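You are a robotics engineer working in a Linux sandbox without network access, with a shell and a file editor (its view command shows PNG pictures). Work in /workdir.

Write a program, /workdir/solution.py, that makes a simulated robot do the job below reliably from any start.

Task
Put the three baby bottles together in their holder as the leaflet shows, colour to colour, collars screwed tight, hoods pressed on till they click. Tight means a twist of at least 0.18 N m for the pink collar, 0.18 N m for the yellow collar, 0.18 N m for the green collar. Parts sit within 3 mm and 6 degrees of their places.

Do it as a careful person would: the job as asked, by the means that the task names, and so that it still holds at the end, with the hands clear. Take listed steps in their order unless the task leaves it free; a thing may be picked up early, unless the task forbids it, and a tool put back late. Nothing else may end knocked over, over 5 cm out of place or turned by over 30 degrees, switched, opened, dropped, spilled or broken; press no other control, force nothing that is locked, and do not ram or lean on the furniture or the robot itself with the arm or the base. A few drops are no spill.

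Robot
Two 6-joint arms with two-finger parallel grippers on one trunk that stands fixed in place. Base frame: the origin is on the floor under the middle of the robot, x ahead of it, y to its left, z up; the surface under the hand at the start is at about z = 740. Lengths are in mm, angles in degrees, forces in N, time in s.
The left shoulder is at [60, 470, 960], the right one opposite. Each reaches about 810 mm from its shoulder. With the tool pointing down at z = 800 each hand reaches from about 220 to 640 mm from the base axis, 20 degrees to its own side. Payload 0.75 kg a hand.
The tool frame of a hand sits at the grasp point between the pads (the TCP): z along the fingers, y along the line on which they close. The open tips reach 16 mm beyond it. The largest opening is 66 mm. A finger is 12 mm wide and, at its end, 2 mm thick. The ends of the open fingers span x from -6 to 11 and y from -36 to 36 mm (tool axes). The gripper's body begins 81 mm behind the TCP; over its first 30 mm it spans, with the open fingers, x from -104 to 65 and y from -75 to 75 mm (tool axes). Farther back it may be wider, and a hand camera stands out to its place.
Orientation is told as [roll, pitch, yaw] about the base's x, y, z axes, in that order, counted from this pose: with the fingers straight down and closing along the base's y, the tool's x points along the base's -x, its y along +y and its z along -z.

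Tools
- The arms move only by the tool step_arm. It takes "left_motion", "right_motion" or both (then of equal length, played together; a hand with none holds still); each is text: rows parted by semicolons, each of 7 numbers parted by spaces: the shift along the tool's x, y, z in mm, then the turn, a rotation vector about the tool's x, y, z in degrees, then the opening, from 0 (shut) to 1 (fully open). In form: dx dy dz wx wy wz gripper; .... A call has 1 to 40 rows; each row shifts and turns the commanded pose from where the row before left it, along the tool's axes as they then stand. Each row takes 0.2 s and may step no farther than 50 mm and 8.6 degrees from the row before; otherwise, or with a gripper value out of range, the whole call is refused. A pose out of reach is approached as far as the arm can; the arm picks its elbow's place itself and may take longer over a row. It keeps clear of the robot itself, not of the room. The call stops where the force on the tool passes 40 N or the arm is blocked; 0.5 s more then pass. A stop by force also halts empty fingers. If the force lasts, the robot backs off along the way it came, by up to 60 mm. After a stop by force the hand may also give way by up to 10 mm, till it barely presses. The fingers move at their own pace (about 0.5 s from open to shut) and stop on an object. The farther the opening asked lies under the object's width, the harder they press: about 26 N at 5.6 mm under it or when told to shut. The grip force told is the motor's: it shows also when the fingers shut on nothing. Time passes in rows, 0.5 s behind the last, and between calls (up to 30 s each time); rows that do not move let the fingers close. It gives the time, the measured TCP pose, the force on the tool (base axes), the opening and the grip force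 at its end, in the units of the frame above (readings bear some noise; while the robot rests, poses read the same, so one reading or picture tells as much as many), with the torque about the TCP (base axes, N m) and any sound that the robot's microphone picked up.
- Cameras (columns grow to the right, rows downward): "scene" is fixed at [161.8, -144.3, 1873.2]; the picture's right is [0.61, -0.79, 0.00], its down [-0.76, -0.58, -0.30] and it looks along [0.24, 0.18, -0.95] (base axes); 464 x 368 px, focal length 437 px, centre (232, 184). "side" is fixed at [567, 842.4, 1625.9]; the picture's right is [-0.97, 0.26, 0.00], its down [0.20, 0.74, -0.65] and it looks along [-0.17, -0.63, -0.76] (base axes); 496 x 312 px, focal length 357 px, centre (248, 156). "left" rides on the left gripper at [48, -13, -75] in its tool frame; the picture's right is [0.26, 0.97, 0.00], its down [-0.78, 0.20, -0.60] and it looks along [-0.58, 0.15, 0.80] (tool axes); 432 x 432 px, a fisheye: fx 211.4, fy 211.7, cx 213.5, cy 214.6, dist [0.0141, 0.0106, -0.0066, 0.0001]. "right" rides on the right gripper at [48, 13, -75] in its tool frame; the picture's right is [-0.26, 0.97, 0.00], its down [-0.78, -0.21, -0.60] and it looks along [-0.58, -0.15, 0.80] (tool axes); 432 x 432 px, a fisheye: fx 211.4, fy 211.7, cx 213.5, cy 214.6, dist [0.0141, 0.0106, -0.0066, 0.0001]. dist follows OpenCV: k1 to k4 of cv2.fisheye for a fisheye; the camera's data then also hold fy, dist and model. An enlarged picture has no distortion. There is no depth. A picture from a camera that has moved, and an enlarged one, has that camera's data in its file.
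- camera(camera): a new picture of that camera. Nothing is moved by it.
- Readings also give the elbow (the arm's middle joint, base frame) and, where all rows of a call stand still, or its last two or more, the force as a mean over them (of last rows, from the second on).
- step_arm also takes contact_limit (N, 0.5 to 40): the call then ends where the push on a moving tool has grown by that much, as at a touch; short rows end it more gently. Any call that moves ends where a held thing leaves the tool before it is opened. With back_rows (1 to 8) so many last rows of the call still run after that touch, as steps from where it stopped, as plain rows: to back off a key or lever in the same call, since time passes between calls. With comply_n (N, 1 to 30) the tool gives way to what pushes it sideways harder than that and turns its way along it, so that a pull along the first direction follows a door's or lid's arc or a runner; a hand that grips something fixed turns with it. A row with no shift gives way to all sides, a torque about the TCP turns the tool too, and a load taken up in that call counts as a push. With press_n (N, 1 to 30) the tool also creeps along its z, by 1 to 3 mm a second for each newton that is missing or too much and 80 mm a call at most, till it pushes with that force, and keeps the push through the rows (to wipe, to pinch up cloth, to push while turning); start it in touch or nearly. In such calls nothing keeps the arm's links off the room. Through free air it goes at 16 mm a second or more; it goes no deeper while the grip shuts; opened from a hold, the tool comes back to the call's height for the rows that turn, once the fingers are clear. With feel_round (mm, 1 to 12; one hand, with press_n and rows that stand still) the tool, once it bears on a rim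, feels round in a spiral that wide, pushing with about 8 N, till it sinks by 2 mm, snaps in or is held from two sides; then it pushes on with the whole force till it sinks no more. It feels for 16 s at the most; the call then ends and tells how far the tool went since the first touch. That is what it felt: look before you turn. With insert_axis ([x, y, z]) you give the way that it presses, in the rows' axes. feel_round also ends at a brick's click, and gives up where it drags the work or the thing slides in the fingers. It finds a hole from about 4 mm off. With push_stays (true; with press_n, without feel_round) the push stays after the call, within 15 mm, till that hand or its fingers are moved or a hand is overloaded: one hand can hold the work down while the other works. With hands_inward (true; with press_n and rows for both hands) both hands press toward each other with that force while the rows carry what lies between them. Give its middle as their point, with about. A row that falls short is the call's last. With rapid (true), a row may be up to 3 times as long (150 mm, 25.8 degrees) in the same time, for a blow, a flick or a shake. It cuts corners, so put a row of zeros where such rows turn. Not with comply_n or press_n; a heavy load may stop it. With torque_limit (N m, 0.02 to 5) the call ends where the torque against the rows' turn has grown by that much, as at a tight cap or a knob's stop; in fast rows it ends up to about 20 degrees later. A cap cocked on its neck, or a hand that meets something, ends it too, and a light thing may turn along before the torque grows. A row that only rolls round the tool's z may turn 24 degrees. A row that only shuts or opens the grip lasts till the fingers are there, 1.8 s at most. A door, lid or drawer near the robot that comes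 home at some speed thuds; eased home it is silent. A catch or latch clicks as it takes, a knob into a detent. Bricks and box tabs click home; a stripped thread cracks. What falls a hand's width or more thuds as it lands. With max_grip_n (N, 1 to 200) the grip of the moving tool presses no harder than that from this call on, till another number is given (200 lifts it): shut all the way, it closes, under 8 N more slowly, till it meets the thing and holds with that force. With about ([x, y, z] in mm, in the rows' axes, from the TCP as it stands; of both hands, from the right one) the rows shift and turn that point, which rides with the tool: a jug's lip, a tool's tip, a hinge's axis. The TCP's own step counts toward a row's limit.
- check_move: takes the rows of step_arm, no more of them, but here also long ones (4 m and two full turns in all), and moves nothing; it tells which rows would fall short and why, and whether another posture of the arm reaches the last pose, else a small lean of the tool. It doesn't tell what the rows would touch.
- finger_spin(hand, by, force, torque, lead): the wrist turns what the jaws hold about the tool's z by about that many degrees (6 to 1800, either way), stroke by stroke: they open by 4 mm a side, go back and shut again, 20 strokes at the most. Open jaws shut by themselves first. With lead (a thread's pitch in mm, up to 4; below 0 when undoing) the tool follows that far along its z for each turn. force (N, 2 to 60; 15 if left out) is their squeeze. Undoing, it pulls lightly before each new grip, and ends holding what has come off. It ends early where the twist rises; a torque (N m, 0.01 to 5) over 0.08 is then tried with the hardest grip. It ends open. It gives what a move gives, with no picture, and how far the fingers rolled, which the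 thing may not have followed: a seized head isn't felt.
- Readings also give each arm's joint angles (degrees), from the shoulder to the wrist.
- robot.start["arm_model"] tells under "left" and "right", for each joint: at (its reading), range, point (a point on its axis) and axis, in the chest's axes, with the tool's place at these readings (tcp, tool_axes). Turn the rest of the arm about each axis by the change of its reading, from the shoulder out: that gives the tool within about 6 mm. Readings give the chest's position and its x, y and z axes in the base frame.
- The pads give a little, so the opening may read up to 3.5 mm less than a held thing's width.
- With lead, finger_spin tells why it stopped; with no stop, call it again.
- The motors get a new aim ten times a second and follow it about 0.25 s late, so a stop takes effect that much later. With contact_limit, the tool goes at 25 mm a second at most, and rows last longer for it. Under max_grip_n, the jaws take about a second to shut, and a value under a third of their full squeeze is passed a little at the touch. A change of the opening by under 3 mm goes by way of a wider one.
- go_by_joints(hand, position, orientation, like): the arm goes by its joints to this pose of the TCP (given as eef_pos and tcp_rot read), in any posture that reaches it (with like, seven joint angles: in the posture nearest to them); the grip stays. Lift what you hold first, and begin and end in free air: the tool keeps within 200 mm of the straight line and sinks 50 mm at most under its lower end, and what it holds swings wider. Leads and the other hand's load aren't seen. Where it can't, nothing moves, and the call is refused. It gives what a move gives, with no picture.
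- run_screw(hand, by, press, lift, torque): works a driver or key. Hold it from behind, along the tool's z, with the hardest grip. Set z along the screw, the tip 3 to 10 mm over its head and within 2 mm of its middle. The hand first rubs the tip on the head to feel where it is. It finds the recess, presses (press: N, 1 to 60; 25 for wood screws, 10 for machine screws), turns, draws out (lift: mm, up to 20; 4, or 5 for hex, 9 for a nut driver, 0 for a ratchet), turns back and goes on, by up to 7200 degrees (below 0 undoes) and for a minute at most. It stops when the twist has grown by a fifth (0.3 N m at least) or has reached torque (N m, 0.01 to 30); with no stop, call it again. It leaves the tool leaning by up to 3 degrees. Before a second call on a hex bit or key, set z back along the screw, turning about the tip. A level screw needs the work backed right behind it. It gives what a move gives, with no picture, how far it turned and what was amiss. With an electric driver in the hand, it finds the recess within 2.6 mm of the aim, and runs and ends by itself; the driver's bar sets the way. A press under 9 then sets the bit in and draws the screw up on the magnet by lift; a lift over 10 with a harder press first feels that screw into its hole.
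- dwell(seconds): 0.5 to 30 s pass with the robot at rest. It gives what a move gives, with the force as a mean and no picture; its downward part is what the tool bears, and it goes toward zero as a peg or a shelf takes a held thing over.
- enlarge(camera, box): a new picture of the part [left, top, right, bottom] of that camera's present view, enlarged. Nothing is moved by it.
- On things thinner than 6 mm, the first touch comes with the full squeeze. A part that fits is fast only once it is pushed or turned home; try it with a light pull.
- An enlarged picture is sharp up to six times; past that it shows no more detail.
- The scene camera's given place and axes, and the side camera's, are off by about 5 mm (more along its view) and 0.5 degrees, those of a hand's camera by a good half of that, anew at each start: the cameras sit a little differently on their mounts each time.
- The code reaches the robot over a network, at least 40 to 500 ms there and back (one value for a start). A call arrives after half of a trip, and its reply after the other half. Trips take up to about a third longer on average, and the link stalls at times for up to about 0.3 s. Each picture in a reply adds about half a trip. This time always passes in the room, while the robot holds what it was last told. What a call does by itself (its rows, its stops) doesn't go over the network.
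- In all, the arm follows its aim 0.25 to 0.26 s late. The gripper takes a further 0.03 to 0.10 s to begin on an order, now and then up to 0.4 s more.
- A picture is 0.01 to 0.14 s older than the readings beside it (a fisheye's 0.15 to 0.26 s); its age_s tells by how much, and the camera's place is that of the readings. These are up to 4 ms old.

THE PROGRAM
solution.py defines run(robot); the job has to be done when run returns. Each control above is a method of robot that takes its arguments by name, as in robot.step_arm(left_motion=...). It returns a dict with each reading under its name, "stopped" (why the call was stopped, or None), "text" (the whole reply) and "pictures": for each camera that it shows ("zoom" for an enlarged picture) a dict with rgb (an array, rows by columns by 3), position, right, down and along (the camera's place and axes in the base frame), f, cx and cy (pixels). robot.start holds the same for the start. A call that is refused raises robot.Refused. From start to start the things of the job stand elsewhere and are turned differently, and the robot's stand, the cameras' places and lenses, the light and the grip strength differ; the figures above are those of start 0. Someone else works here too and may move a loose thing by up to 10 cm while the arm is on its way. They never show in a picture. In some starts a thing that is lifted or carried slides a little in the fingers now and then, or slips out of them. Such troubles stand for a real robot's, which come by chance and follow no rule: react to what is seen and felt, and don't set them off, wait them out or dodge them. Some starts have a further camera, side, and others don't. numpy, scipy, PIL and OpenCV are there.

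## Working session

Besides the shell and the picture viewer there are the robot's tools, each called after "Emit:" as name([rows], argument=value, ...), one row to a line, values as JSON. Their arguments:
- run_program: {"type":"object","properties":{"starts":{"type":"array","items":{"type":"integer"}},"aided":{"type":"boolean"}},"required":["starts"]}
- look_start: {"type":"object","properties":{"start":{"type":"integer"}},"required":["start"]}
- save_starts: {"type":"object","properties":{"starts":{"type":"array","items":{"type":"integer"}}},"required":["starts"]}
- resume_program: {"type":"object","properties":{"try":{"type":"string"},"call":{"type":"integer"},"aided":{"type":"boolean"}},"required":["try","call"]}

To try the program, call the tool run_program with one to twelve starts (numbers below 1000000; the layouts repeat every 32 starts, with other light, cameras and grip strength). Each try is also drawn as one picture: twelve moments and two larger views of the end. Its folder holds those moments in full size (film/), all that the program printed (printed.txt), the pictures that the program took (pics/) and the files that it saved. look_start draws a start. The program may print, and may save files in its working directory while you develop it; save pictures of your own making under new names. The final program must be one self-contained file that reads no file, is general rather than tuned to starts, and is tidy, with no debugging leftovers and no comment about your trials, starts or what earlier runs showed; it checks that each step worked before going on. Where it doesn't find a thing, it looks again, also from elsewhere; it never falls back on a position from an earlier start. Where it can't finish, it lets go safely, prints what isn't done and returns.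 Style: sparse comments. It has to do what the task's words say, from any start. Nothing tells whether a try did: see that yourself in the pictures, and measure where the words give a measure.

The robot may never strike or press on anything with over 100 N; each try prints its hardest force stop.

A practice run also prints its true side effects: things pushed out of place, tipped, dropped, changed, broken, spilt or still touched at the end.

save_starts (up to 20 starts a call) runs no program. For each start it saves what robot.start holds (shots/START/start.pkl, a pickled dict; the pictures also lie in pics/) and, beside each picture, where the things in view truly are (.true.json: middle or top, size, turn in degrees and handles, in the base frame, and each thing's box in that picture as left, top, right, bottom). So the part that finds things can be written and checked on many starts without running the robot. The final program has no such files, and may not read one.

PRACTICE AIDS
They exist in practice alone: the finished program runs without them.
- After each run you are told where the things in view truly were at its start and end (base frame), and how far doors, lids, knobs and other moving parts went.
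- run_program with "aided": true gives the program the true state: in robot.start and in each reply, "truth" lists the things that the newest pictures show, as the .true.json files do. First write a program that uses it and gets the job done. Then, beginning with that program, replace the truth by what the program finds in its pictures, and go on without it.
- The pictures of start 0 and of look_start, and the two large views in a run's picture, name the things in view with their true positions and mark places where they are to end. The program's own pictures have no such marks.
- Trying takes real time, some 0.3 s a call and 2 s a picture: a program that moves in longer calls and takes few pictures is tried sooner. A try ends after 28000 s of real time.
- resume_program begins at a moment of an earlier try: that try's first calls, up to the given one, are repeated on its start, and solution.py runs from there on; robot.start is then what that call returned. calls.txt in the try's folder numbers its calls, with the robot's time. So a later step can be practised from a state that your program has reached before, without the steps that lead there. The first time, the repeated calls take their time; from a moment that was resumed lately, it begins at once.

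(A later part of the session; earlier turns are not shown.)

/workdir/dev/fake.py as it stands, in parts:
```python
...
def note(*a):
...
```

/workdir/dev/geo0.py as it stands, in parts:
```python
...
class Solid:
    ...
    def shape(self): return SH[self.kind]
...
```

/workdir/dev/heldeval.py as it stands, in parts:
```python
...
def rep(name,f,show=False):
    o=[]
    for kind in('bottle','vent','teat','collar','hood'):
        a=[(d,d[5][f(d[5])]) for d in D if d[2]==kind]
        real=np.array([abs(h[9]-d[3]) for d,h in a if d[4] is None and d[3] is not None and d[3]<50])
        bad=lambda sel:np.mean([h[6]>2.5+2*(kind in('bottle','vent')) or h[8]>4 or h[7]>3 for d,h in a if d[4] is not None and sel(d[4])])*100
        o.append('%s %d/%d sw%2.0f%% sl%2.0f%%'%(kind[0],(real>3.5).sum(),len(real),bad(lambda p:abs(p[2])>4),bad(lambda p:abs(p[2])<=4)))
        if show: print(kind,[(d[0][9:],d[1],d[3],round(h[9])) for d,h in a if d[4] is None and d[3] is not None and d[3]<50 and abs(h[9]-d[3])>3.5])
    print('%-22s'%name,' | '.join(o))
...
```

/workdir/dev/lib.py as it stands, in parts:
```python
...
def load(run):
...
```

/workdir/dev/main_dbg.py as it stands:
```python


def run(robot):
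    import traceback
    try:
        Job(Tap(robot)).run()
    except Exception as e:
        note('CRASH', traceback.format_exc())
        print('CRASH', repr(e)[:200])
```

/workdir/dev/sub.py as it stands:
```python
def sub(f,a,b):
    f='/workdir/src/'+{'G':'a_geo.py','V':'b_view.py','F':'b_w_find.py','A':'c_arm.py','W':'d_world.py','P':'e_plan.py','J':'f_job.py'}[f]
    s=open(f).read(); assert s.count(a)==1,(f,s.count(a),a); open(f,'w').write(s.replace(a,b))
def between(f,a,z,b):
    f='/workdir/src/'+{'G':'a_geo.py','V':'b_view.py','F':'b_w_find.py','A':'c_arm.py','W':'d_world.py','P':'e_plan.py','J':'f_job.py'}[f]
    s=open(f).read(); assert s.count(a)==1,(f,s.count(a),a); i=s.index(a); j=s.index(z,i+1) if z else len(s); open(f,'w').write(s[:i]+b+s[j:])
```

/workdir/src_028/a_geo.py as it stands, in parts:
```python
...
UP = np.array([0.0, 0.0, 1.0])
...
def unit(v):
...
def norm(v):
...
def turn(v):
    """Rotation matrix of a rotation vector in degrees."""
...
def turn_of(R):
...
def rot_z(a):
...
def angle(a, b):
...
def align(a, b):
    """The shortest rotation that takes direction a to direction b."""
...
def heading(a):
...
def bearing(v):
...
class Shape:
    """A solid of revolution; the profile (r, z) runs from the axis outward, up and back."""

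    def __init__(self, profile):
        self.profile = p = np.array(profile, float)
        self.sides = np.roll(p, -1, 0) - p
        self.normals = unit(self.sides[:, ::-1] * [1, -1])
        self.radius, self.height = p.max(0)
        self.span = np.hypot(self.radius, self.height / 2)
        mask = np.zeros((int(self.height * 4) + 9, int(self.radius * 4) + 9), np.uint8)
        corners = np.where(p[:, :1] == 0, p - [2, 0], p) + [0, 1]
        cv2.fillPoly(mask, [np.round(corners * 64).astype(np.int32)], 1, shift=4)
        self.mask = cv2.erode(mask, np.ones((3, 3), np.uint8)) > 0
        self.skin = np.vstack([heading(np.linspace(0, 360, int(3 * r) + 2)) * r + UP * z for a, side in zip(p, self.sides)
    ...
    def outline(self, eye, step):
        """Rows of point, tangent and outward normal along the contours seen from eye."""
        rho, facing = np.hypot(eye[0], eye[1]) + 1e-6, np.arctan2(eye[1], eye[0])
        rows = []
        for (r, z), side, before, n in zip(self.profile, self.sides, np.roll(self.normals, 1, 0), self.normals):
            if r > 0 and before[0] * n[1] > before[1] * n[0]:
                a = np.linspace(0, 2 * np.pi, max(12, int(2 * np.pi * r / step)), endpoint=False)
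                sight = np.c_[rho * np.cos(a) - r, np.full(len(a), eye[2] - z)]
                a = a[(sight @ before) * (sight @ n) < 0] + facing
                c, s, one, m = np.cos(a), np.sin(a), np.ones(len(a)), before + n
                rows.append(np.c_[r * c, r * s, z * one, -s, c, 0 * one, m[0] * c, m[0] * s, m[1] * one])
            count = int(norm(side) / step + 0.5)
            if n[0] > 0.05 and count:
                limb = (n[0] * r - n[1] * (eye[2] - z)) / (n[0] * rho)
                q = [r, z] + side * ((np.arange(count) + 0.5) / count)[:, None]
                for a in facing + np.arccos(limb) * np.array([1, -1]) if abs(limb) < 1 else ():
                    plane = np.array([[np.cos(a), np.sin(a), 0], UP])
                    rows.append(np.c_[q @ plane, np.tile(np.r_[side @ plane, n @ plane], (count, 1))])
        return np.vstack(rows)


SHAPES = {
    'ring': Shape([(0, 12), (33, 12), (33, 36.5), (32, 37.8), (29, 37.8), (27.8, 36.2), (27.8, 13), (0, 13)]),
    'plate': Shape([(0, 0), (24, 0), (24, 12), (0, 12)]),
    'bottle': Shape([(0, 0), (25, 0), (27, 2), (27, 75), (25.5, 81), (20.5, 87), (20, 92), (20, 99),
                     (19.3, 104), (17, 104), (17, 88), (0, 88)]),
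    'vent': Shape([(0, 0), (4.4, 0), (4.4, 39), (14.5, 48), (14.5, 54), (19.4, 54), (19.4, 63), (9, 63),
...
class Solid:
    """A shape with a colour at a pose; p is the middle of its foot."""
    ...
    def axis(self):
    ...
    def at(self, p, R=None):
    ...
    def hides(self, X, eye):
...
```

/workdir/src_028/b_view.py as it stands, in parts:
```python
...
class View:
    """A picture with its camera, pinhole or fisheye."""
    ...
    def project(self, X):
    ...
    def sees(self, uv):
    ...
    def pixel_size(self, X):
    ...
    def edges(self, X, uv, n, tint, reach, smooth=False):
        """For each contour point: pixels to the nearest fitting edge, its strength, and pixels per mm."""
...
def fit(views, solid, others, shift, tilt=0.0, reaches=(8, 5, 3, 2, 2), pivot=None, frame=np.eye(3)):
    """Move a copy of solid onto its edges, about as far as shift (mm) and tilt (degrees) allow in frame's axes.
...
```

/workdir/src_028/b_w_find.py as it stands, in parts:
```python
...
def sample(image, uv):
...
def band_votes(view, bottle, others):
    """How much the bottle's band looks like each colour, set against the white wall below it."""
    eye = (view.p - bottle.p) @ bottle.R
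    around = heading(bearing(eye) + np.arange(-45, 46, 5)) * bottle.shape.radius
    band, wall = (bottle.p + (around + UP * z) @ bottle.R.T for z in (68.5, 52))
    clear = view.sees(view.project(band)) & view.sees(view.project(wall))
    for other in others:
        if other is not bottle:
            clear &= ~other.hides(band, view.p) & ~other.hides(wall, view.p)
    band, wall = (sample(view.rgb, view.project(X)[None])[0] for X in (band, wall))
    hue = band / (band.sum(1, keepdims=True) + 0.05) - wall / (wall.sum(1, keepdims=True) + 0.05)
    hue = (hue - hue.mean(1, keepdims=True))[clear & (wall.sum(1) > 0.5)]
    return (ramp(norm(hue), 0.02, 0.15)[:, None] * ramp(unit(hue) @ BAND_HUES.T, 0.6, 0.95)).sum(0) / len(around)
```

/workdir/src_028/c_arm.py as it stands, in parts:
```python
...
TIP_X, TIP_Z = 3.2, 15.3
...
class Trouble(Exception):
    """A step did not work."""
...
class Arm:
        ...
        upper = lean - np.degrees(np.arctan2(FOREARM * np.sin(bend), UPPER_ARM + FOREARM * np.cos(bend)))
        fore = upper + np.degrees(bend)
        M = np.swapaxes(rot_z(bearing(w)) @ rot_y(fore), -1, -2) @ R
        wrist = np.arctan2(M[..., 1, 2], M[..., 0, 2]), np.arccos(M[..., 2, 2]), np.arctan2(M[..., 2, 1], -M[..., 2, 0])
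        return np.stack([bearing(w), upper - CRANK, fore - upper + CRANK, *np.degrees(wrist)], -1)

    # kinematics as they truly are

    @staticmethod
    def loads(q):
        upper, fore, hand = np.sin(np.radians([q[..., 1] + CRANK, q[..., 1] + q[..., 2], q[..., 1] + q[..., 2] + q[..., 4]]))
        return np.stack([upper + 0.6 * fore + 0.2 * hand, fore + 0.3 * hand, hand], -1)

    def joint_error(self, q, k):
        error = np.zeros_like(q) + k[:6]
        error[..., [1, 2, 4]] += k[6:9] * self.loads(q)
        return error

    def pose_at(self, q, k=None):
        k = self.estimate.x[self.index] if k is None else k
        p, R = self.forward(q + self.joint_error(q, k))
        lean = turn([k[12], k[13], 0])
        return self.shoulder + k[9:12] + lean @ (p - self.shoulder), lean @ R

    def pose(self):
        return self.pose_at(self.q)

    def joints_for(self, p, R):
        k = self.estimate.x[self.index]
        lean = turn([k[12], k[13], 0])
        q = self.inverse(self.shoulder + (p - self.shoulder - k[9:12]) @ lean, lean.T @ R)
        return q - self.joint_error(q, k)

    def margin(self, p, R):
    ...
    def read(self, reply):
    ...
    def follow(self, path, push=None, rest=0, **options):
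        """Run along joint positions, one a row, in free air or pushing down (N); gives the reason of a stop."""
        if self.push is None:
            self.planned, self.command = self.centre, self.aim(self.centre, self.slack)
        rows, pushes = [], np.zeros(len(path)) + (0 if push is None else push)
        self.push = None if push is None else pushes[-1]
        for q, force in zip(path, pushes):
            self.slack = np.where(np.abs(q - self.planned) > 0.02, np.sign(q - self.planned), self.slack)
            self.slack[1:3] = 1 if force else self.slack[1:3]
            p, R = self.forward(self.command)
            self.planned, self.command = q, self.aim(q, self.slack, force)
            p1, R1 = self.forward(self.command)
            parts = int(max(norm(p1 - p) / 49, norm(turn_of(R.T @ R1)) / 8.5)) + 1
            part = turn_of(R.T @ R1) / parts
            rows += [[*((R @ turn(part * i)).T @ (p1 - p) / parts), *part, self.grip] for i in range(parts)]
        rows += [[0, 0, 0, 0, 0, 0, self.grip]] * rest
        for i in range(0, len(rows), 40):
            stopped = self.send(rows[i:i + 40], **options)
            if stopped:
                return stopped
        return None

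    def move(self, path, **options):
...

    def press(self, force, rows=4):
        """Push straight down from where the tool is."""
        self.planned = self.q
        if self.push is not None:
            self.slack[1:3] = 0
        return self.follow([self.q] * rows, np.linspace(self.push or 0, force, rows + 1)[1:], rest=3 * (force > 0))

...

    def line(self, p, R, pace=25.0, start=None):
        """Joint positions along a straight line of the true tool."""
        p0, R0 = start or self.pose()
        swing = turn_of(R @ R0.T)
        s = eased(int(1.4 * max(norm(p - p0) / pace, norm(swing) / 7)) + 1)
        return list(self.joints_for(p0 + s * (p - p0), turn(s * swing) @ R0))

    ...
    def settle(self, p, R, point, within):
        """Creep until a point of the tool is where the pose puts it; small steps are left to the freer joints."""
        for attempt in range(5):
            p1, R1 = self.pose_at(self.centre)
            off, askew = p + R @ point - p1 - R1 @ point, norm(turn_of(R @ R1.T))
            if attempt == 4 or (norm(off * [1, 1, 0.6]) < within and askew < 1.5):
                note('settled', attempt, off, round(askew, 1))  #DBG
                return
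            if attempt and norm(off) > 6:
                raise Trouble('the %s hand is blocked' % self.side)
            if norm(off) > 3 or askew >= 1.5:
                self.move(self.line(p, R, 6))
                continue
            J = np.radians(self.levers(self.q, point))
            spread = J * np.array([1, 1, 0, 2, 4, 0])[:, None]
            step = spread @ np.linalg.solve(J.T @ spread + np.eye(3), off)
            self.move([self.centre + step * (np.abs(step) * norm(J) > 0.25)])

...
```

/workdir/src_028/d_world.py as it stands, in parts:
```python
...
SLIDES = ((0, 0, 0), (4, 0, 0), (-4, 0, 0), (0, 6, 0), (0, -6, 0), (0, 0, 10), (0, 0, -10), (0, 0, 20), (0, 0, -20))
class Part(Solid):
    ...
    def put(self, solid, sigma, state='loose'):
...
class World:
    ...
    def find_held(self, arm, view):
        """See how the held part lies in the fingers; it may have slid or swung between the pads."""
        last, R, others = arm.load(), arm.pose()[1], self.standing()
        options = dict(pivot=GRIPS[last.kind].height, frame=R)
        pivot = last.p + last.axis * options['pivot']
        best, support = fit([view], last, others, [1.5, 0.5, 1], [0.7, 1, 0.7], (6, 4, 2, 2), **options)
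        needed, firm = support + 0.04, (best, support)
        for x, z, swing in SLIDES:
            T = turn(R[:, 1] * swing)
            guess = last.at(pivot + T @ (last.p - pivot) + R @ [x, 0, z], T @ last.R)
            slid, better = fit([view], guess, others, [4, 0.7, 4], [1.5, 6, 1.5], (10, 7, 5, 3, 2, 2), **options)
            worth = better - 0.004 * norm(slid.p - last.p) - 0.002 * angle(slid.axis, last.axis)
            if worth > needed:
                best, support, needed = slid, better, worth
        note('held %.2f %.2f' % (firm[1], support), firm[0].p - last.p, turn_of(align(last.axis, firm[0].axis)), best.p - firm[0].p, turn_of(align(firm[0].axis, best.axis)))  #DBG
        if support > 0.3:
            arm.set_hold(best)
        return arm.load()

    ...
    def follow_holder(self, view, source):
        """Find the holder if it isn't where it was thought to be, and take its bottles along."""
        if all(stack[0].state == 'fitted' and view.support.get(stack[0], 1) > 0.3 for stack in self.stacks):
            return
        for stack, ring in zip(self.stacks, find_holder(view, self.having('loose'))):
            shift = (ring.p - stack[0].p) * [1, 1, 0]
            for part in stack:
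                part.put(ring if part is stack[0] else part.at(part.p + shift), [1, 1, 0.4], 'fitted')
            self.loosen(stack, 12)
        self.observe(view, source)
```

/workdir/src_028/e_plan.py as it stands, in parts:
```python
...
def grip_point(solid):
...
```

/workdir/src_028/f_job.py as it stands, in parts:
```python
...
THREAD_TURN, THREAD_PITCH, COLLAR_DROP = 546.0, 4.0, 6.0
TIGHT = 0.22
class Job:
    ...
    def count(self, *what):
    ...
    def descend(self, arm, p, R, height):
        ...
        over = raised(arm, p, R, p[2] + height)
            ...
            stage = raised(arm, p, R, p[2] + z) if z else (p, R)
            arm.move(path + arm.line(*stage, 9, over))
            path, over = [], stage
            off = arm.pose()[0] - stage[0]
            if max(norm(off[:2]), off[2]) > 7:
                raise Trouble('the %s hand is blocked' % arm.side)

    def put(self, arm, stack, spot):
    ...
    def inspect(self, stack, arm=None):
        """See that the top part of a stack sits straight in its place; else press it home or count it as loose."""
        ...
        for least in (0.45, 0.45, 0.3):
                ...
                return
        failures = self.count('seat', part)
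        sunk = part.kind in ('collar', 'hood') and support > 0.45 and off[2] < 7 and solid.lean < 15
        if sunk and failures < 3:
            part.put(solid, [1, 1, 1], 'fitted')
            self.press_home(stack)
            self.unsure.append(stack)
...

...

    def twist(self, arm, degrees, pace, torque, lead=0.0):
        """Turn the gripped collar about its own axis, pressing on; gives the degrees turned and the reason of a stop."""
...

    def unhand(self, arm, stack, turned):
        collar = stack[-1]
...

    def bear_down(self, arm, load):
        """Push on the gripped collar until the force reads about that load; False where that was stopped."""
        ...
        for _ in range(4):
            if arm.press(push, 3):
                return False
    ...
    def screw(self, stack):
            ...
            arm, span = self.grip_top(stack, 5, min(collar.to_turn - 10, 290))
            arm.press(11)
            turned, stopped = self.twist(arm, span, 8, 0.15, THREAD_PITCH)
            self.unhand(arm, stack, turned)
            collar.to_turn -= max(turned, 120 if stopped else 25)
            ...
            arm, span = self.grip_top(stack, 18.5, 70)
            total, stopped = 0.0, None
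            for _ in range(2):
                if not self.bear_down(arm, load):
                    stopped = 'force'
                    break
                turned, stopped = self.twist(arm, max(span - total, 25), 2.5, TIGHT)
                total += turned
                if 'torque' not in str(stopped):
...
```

```bash
cd /workdir && python3 - <<'EOF'
exec(open('dev/heldeval.py').read().split("if __name__")[0])
np.set_printoptions(precision=2,suppress=True,linewidth=200)
for d in D:
    if d[4] is None and d[0].endswith('78') and d[1] in(76,79,87): print(d[:4]); print(d[5][:,[0,1,2,4,5,9]].T)
EOF
python3 - <<'EOF'
exec(open('/workdir/dev/lib.py').read())
S=pickle.load(open('/tmp/held/028_start78.pkl','rb')); ims=[]
for d in S:
    if d['n'] in (40,58,76,79):
        v=View(d['pic']); v.p,v.R,v.blind=d['p'],d['R'],d['blind']; im=(v.rgb[...,::-1]*255).astype(np.uint8)[70:270,116:316]; im=cv2.resize(im,None,fx=3,fy=3,interpolation=cv2.INTER_CUBIC)
        for key,c in(('last',(0,0,255)),('got',(255,255,0))):
            for u in v.outline(Solid(*d[key]),[])[1]: cv2.circle(im,tuple(np.round((u-[116,70]+.5)*3-.5).astype(int)),1,c,-1)
        ims.append(im)
cv2.imwrite('/tmp/m.png',np.hstack(ims[-3:]))
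EOF
```

```text
('028_start78', 76, 'bottle', 0)
[[  0.68   0.69   0.64   0.69   0.69   0.67   0.31   0.78   0.37   0.8 ]
 [206.   206.   206.   206.   206.   206.   210.   220.   213.   221.  ]
 [142.36 142.19 142.21 142.01 143.42 142.25  64.05 172.84  80.13 175.72]
 [  0.27   0.29   0.3    0.27   0.26   0.32   6.15   4.97   8.61   4.72]
 [  0.62   0.63   0.62   0.64   0.65   0.61  16.01  10.63  21.12  10.56]
 [  0.47   0.47   0.44   0.49   0.5    0.42  16.25  10.35  21.27  10.28]]
('028_start78', 79, 'bottle', 10)
[[  0.76   0.76   0.6    0.77   0.76   0.76   0.65   0.77   0.35   0.45]
 [221.   219.   122.   221.   221.   219.   211.   219.   226.   143.  ]
 [169.76 167.32  86.04 169.1  169.94 166.44 146.37 168.28  80.17  65.22]
 [  0.22   0.26  12.25   0.21   0.17   0.35   3.09   0.29   2.59   6.56]
 [  0.27   0.34  15.99   0.37   0.34   0.35   8.95   0.35  16.73  16.6 ]
 [  0.18   0.25  15.93   0.29   0.25   0.26   9.02   0.26  16.74  16.54]]
('028_start78', 87, 'bottle', 15)
[[  0.36   0.33   0.52   0.76   0.57   0.77   0.6    0.55   0.33   0.47]
 [227.   134.   129.   225.   134.   225.   214.   135.   235.   139.  ]
 [176.37  75.27  71.54 169.59  74.92 174.34 135.98  75.02  82.17  64.51]
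 [  0.7    2.27   6.13   0.92   2.05   1.17   4.95   2.42   2.65   7.25]
 [  1.15   1.24   7.19   1.23   1.05   0.46  14.94   1.52  14.39  16.31]
 [  0.69   1.71   7.69   1.07   1.51   0.3   14.44   2.    13.9   16.81]]
```

View /tmp/m.png

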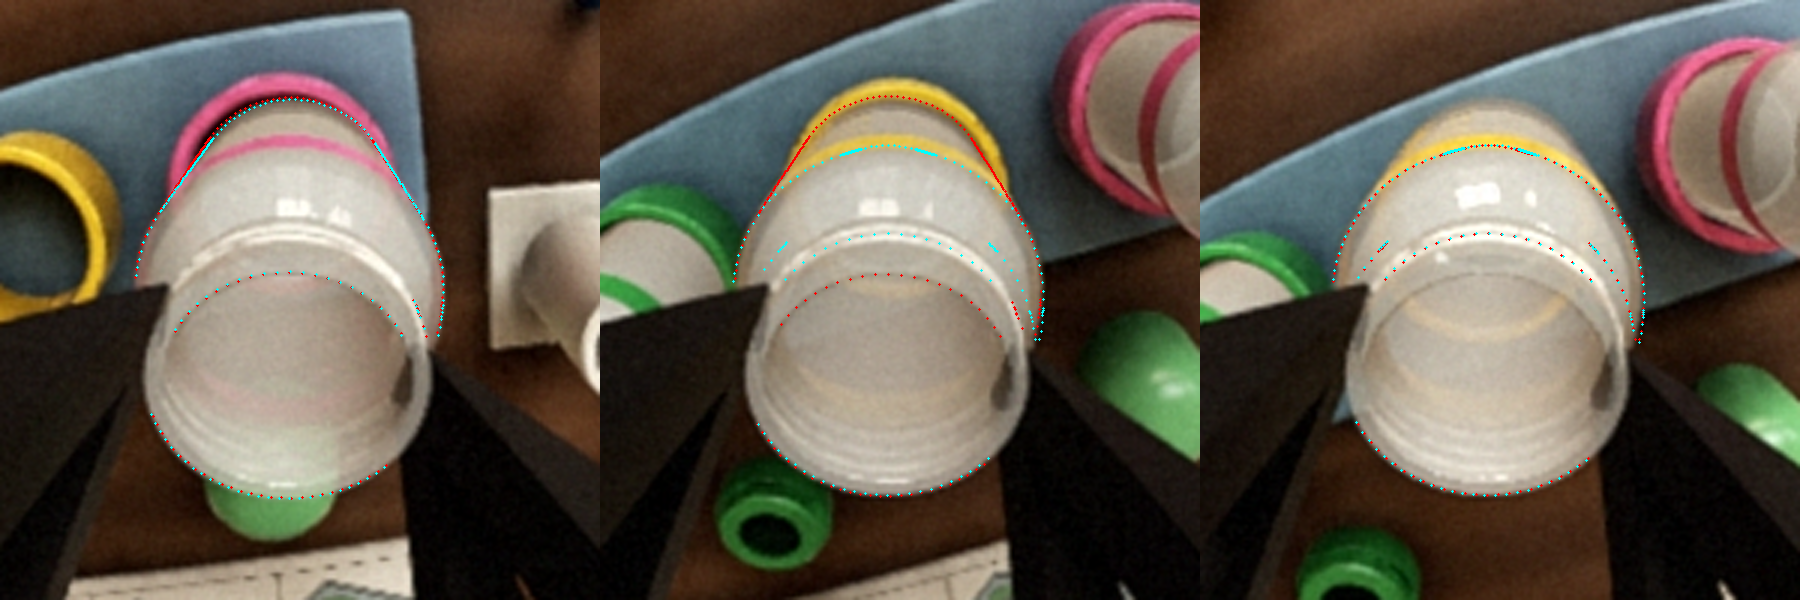

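```bash
cd /workdir && export OMP_NUM_THREADS=1 OPENBLAS_NUM_THREADS=1 && cat > /tmp/band.py <<'EOF'
exec(open('/workdir/dev/lib.py').read())
zs=np.arange(58,80,0.5); res={}
for run in ('027_start43','027_start46'):
    L=load(run)
    for n,side,p,Rm,blind,ss in pickle.load(open('/tmp/vs_%s.pkl'%run,'rb')):
        v=View(L[n][2]['pictures'][side]); v.p,v.R,v.blind=p,Rm,blind; S=[Solid(*s[:4]) for s in ss]
        for s,t in zip(S,ss):
            if s.kind=='bottle' and t[4] is not None and (t[4]=='held' or t[4]>0.6) and v.pixel_size(s.middle)<0.9:
                eye=(v.p-s.p)@s.R; el=np.degrees(np.arctan2(eye[2]-68,np.hypot(*eye[:2])-27))
                a=heading(bearing(eye)+np.arange(-20,21,5))*27; X=s.p+(a[None]+UP*zs[:,None,None])@s.R.T
                if any(o.hides(X.reshape(-1,3),v.p).any() for o in S if o is not s) or not v.sees(v.project(X)).all(): continue
                c=sample(v.rgb,v.project(X)).mean(1); sat=np.ptp(c,axis=1)/c.sum(1); lo=max(sat[0],sat[-1]); k=np.nonzero(sat>(sat.max()+lo)/2)[0]
                if sat.max()>lo+0.1: res.setdefault(int(el//15)*15,[]).append((zs[k[0]]-.25,zs[k[-1]]+.25))
for k in sorted(res): print(k,len(res[k]),np.mean(res[k],0),np.std(res[k],0))
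EOF
python3 /tmp/band.py
```

```text
15 1 [64.8 74.2] [0. 0.]
45 8 [64.2 73.8] [0.7 1.2]
60 53 [63.7 72.9] [0.7 0.7]
75 34 [64.8 73.1] [1.5 1.6]
```

```bash
cd /workdir && export OMP_NUM_THREADS=1 OPENBLAS_NUM_THREADS=1 && cat > /tmp/e.py <<'EOF'
exec(open('/workdir/dev/sub.py').read())
sub('G','''    """A solid of revolution; the profile (r, z) runs from the axis outward, up and back."""

    def __init__(self, profile):
        self.profile = p = np.array(profile, float)
''','''    """A solid of revolution; the profile (r, z) runs from the axis outward, up and back, and its wall may bear a band."""

    def __init__(self, profile, band=()):
        self.band = band
        self.profile = p = np.array(profile, float)
''')
sub('G','''        return np.vstack(rows)


SHAPES''','''        for z, inward in zip(self.band, (1, -1)):
            a = np.arange(-np.pi / 2, np.pi / 2, step / self.radius)
            a = a[np.ptp(self.band) * (rho * np.cos(a) - self.radius) > 0.4 * step * norm(eye - UP * z)] + facing
            around = heading(np.degrees(a))
            rows.append(np.c_[around * self.radius + UP * z, np.cross(UP, around), np.tile(UP * inward, (len(a), 1))])
        return np.vstack(rows)


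SHAPES''')
sub('G',"(17, 104), (17, 88), (0, 88)]),","(17, 104), (17, 88), (0, 88)], band=(64, 73)),")
sub('F',"for z in (68.5, 52))","for z in (np.mean(bottle.shape.band), 52))")
EOF
python3 /tmp/e.py; python3 dev/vieweval.py 027_start74 027_start46 027_start43 | cut -c1-75 & python3 /tmp/sc.py 0 bottle; wait; sed -i "s/        v=View(d\['pic'\])/        if len(sys.argv)>2 and d['last'][0]!=sys.argv[2]: continue\n        v=View(d['pic'])/" dev/heldfits.py; cp /tmp/heldfits0.pkl /tmp/hf0_all.pkl; cp /tmp/heldfits1.pkl /tmp/hf1_all.pkl; python3 dev/heldfits.py 0 bottle & python3 dev/heldfits.py 1 bottle; wait; sed -i "s/for kind in('bottle','vent','teat','collar','hood'):/for kind in sorted({d[2] for d in D}):/" dev/heldeval.py; python3 dev/heldeval.py
```

```text
026_start43 b 0.52 0.55 0.59 / 0.28 0.27
026_start46 b 0.39 0.42 0.56 / 0.17 0.12
020_start8 b 0.57 0.64 0.69 / 0.15 0.25
020_start1 b 0.53 0.57 0.64 / 0.12 0.14
026_start32 b 0.61 0.61 0.68 / 0.17 0.14
020_start5 b 0.59 0.59 0.63 / 0.10 0.10
027_start74 bottle 69:0.59/0.83/2.2 bottle* 6:0.73/0.76/0.9 collar 56:0.60/
027_start46 bottle 44:0.70/0.83/1.2 bottle* 6:0.74/0.78/0.8 collar 63:0.64/
027_start43 bottle 41:0.66/0.81/1.3 bottle* 6:0.60/0.76/0.6 collar 56:0.67/
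020_start2 b 0.35 0.41 0.70 / 0.27 0.18
026_start45 b 0.62 0.64 0.65 / 0.15 0.16
bottle [('78', 79, 10, 0), ('78', 83, 12, 0), ('78', 87, 15, 0), ('78', 91, 18, 1), ('78', 102, 25, 1), ('78', 122, 40, 0)]
old                    b 6/81 sw16% sl 0%
oracle                 b 9/81 sw 0% sl 0%
b0.20 m0.02 1          b 4/81 sw 0% sl 0%
b0.20 m0.02 0          b 4/81 sw 0% sl 0%
b0.20 m0.04 1          b 4/81 sw 0% sl 0%
b0.20 m0.04 0          b 4/81 sw 0% sl 0%
b0.35 m0.02 1          b 4/81 sw 0% sl 0%
b0.35 m0.02 0          b 4/81 sw 0% sl 0%
b0.35 m0.04 1          b 4/81 sw 2% sl 0%
b0.35 m0.04 0          b 4/81 sw 0% sl 0%
b0.50 m0.02 1          b 4/81 sw 2% sl 0%
b0.50 m0.02 0          b 6/81 sw 0% sl 0%
b0.50 m0.04 1          b 4/81 sw 3% sl 0%
b0.50 m0.04 0          b 6/81 sw 3% sl 0%
bottle [('78', 79, 10, 0), ('78', 83, 12, 0), ('78', 87, 15, 0), ('78', 122, 40, 0)]
x                      b 4/81 sw 2% sl 0%
```

```bash
cd /workdir && export OMP_NUM_THREADS=1 OPENBLAS_NUM_THREADS=1 && cat > /tmp/band2.py <<'EOF'
exec(open('/workdir/dev/lib.py').read())
np.set_printoptions(precision=2,suppress=True,linewidth=200)
for run in ('027_start74','027_start43','027_start46'):
    L=load(run); R=[]; E=[]
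    for n,side,p,Rm,blind,ss in pickle.load(open('/tmp/vs_%s.pkl'%run,'rb')):
        v=View(L[n][2]['pictures'][side]); v.p,v.R,v.blind=p,Rm,blind; S=[Solid(*s[:4]) for s in ss]
        for s,t in zip(S,ss):
            if s.kind=='bottle' and t[4] is not None and v.pixel_size(s.middle)<0.8 and len(v.outline(s,S)[0])>40:
                o=[o for o in S if o is not s]; d=unit((v.p-s.p)*[1,1,0]); M=np.array([d,np.cross(UP,d),UP])
                s.shape.band=(); f0,s0=fit([v],s,o,1,0.3,(4,2,2)); s.shape.band=(64,73); f1,s1=fit([v],s,o,1,0.3,(4,2,2))
                covered=any(norm(x.p[:2]-s.p[:2])<10 and x.kind in('vent','teat') for x in o)
                R.append([covered,s0,s1,*(M@(f0.p-s.p)),*(M@(f1.p-s.p))])
                X,uv,nn=v.outline(f0,o); off,st,sl=v.edges(X,uv,nn,'white',3); z=(X-f0.p)@f0.axis
                for zz in(64,73):
                    k=(np.abs(z-zz)<0.01)&(st>0.5)
                    if k.sum()>5: E.append((zz,np.median(off[k])))
    R=np.array(R); E=np.array(E)
    for c in(0,1): print(run,c,(R[:,0]==c).sum(),R[R[:,0]==c].mean(0)[1:],'sd',R[R[:,0]==c].std(0)[3:])
    print([(zz,(E[:,0]==zz).sum(),E[E[:,0]==zz,1].mean().round(2),E[E[:,0]==zz,1].std().round(2)) for zz in(64,73)])
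EOF
python3 /tmp/band2.py; python3 - <<'EOF'
exec(open('dev/heldeval.py').read().split("if __name__")[0])
np.set_printoptions(precision=2,suppress=True,linewidth=200)
for d in D:
    if d[4] is None and d[0].endswith('78') and d[1] in(76,79): print(d[:4]); print(d[5][:,[0,1,2,4,5,9]].T)
EOF
```

```text
027_start74 0 18 [ 0.8   0.79 -0.07 -0.04  0.23 -0.03  0.01  0.2 ] sd [0.31 0.19 0.41 0.23 0.17 0.5 ]
027_start74 1 57 [ 0.73  0.79  0.08 -0.03  0.23  0.57 -0.03  0.83] sd [0.34 0.27 0.27 0.64 0.19 0.53]
[(64, np.int64(64), np.float64(-0.14), np.float64(0.44)), (73, np.int64(64), np.float64(-0.84), np.float64(0.6))]
027_start43 0 18 [ 0.79  0.8  -0.21 -0.01 -0.08 -0.06  0.07  0.04] sd [0.43 0.16 0.2  0.33 0.14 0.21]
027_start43 1 29 [ 0.77  0.78 -0.3  -0.01  0.14  0.2  -0.04  0.59] sd [0.52 0.29 0.24 0.46 0.22 0.57]
[(64, np.int64(46), np.float64(-0.31), np.float64(0.66)), (73, np.int64(46), np.float64(-0.51), np.float64(0.79))]
027_start46 0 15 [ 0.81  0.78 -0.2   0.03  0.08 -0.13  0.03  0.1 ] sd [0.23 0.12 0.3  0.17 0.13 0.36]
027_start46 1 35 [ 0.87  0.84 -0.16 -0.03  0.26  0.13 -0.03  0.55] sd [0.24 0.21 0.24 0.28 0.21 0.54]
[(64, np.int64(37), np.float64(-0.26), np.float64(0.44)), (73, np.int64(37), np.float64(-0.38), np.float64(0.49))]
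('028_start78', 76, 'bottle', 0)
[[  0.72   0.73   0.71   0.72   0.72   0.71   0.35   0.78   0.25   0.8 ]
 [260.   259.   259.   259.   259.   259.   281.   220.   298.   221.  ]
 [187.53 187.63 187.89 187.64 187.64 188.01 107.   172.84  76.08 175.72]
 [  0.34   0.37   0.38   0.36   0.34   0.4    7.95   4.97   6.23   4.72]
 [  0.36   0.39   0.4    0.39   0.38   0.39  16.13  10.63  13.1   10.56]
 [  0.33   0.37   0.37   0.37   0.32   0.37  16.38  10.35  13.27  10.28]]
('028_start78', 79, 'bottle', 10)
[[  0.76   0.76   0.6    0.77   0.76   0.76   0.71   0.77   0.25   0.45]
 [221.   219.   122.   221.   221.   219.   256.   219.   291.   143.  ]
 [169.76 167.32  86.04 169.1  169.94 166.44 188.42 168.28  74.35  65.22]
 [  0.22   0.26  12.25   0.21   0.17   0.35   4.16   0.29   3.52   6.56]
 [  0.27   0.34  15.99   0.37   0.34   0.35   9.92   0.35  17.88  16.6 ]
 [  0.18   0.25  15.93   0.29   0.25   0.26   9.98   0.26  17.91  16.54]]
```

```bash
cd /workdir && export OMP_NUM_THREADS=1 OPENBLAS_NUM_THREADS=1 && cat > /tmp/e.py <<'EOF'
exec(open('/workdir/dev/sub.py').read())
sub('G',"band=(64, 73))","band=(63.5, 74))")
between('W',"        best, support = fit([view], last, others, [1.5, 0.5, 1]","        if support > 0.3:","""        fits = [fit([view], last, others, [1.5, 0.5, 1], [0.7, 1, 0.7], (6, 4, 2, 2), **options)]
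        for x, z, swing in SLIDES:
            T = turn(R[:, 1] * swing)
            guess = last.at(pivot + T @ (last.p - pivot) + R @ [x, 0, z], T @ last.R)
            fits.append(fit([view], guess, others, [4, 0.7, 4], [1.5, 6, 1.5], (10, 7, 5, 3, 2, 2), **options))
        # a pose that hides a part of the outline must not gain by that
        lengths = np.array([len(view.outline(solid, others)[0]) + 1 for solid, _ in fits])
        worth = [(support - 0.35) * length / lengths[0] - 0.004 * norm(grip_point(solid) - pivot)
                 - 0.002 * angle(solid.axis, last.axis) for (solid, support), length in zip(fits, lengths)]
        worth[0] += 0.03
        best, support = fits[np.argmax(worth)]
        firm = fits[0]; note('held %.2f %.2f' % (firm[1], support), firm[0].p - last.p, turn_of(align(last.axis, firm[0].axis)), best.p - firm[0].p, turn_of(align(firm[0].axis, best.axis)))  #DBG
""")
sub('W',"""        pivot = last.p + last.axis * options['pivot']
""","""        pivot = grip_point(last)
""")
sub('W',"""            shift = (ring.p - stack[0].p) * [1, 1, 0]
            for part in stack:
                part.put(ring if part is stack[0] else part.at(part.p + shift), [1, 1, 0.4], 'fitted')
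""","""            for part in stack:
                part.put(ring if part is stack[0] else part.at(np.r_[ring.p[:2], part.p[2]]), [1, 1, 0.4], 'fitted')
""")
between('A',"    def press(self, force, rows=4):","    def line(",'''    def press(self, force, rows=4, at=None):
        """Push straight down from where the tool is, or from the joint positions at."""
        self.planned = self.q if at is None else at
        return self.follow([self.planned] * rows, np.linspace(self.push or 0, force, rows + 1)[1:], rest=3)

    def ease_off(self):
        if self.push is not None:
            self.planned = self.q
            self.follow([self.q] * 4, np.linspace(self.push, 0, 5)[1:])

''')
sub('A',"""            self.slack[1:3] = 1 if force else self.slack[1:3]
""","""            if force:
                self.slack[1:3] = 1
            elif push is not None and q is self.planned:
                self.slack[1:3] = -0.3
""")
sub('A',"""        for attempt in range(5):
            p1, R1""","""        misses = 0
        for attempt in range(5):
            p1, R1""")
sub('A',"""            if attempt == 4 or (norm(off * [1, 1, 0.6]) < within and askew < 1.5):
                note('settled', attempt, off, round(askew, 1))  #DBG
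                return
            if attempt and norm(off) > 6:
                raise Trouble('the %s hand is blocked' % self.side)
""","""            misses = misses + 1 if attempt and norm(off) > 6 else 0
            if misses > (attempt < 4):
                raise Trouble('the %s hand is blocked' % self.side)
            if attempt == 4 or (norm(off * [1, 1, 0.6]) < within and askew < 1.5):
                note('settled', attempt, off, round(askew, 1))  #DBG
                return
""")
sub('J',"""            arm.move(path + arm.line(*stage, 9, over))
            path, over = [], stage
            off = arm.pose()[0] - stage[0]
            if max(norm(off[:2]), off[2]) > 7:
                raise Trouble('the %s hand is blocked' % arm.side)
""","""            path += arm.line(*stage, 9, over)
            for _ in range(2):
                arm.move(path)
                off, path = arm.pose()[0] - stage[0], arm.line(*stage, 9)
                if max(norm(off[:2]), off[2]) < 7:
                    break
            else:
                raise Trouble('the %s hand is blocked' % arm.side)
            path, over = [], stage
""")
between('J',"    def twist(self","    def unhand",'''    @staticmethod
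    def circling(arm):
        """Gives the joint positions for the present grip turned clockwise about the collar's axis."""
        p, R = arm.pose()
        centre = p + R @ [TIP_X if angle(R[:, 2], -UP) > 3 else 1.5, 0, TIP_Z]
        return lambda a, drop=0: arm.joints_for(centre + rot_z(-a) @ (p - centre) - np.multiply.outer(drop, UP), rot_z(-a) @ R)

    @staticmethod
    def twist(arm, path, torque):
        """Turn the gripped collar, pressing on; gives the degrees turned and the reason of a stop."""
        before = bearing(arm.pose()[1][:, 1])
        p, R = arm.pose(); centre = p + R @ [TIP_X, 0, TIP_Z]  #DBG
        stopped = arm.follow(path, push=arm.push, rest=3, torque_limit=torque)
        turned = (before - bearing(arm.pose()[1][:, 1]) + 20) % 360 - 20
        note('twist', len(path), 'turned %.0f' % turned, 'F', arm.force, 'T', np.round(arm.torque * 100), arm.pose()[0] + arm.pose()[1] @ R.T @ (centre - p) - centre, stopped and stopped[:60])  #DBG
        return turned, stopped

''')
sub('J',"""    def bear_down(self, arm, load):""","""    @staticmethod
    def bear_down(arm, at, load):""")
sub('J',"arm.press(push, 3):","arm.press(push, 3, at):")
sub('J',"""            arm.press(11)
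            turned, stopped = self.twist(arm, span, 8, 0.15, THREAD_PITCH)
""","""            circle, a = self.circling(arm), np.linspace(0, span, int(span / 8) + 2)[1:]
            arm.press(11)
            turned, stopped = self.twist(arm, circle(a, a * THREAD_PITCH / 360), 0.15)
""")
sub('J',"""            total, stopped = 0.0, None
            for _ in range(2):
                if not self.bear_down(arm, load):
                    stopped = 'force'
                    break
                turned, stopped = self.twist(arm, max(span - total, 25), 2.5, TIGHT)
""","""            circle, total, stopped = self.circling(arm), 0.0, None
            for _ in range(2):
                if not self.bear_down(arm, circle(total), load):
                    stopped = 'force'
                    break
                turned, stopped = self.twist(arm, circle(total + np.arange(2.5, max(span - total, 25) + 1, 2.5)), TIGHT)
""")
sub('J',"""        failures = self.count('seat', part)
""","""        failures = self.count('seat', part)
        if self.count('doubt', part) == 1 and norm(off[:2]) > 3:
            self.overlook()
            return self.inspect(stack)
""")
EOF
python3 /tmp/e.py; python3 /tmp/band2.py 2>&1 | head -0; sed -i 's/s.shape.band=(64,73)/s.shape.band=(63.5,74)/; s/for zz in(64,73)/for zz in(63.5,74)/g' /tmp/band2.py; python3 /tmp/band2.py
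```

```text
027_start74 0 18 [ 0.8   0.79 -0.07 -0.04  0.23 -0.13 -0.01  0.06] sd [0.31 0.19 0.41 0.21 0.15 0.46]
027_start74 1 57 [ 0.73  0.8   0.08 -0.03  0.23  0.16 -0.03  0.27] sd [0.34 0.27 0.27 0.38 0.33 0.31]
[(63.5, np.int64(64), np.float64(0.19), np.float64(0.42)), (74, np.int64(64), np.float64(-0.14), np.float64(0.57))]
027_start43 0 18 [ 0.79  0.82 -0.21 -0.01 -0.08 -0.11 -0.02 -0.02] sd [0.43 0.16 0.2  0.44 0.16 0.29]
027_start43 1 29 [ 0.77  0.78 -0.3  -0.01  0.14 -0.02 -0.03  0.16] sd [0.52 0.29 0.24 0.48 0.24 0.5 ]
[(63.5, np.int64(46), np.float64(-0.11), np.float64(0.72)), (74, np.int64(47), np.float64(-0.14), np.float64(0.71))]
027_start46 0 15 [ 0.81  0.78 -0.2   0.03  0.08 -0.18  0.03  0.05] sd [0.23 0.12 0.3  0.15 0.12 0.37]
027_start46 1 35 [ 0.87  0.83 -0.16 -0.03  0.26 -0.06 -0.04  0.22] sd [0.24 0.21 0.24 0.25 0.26 0.42]
[(63.5, np.int64(37), np.float64(-0.08), np.float64(0.41)), (74, np.int64(37), np.float64(-0.02), np.float64(0.5))]
```

```bash
cd /workdir; ls; wc -l src/*.py; cat dev/build.sh
```

```text
__pycache__
dev
pics
runs
shots
solution.py
src
src_025
src_026
src_027
src_028
start0
  188 src/a_geo.py
  179 src/b_view.py
  159 src/b_w_find.py
  286 src/c_arm.py
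  353 src/d_world.py
  187 src/e_plan.py
  612 src/f_job.py
 1964 total
#!/bin/bash
# build.sh [experiment file]
cd /workdir
cat src/*.py dev/dbg.py ${1:-dev/main_dbg.py} > solution.py; python3 -m py_compile solution.py
```

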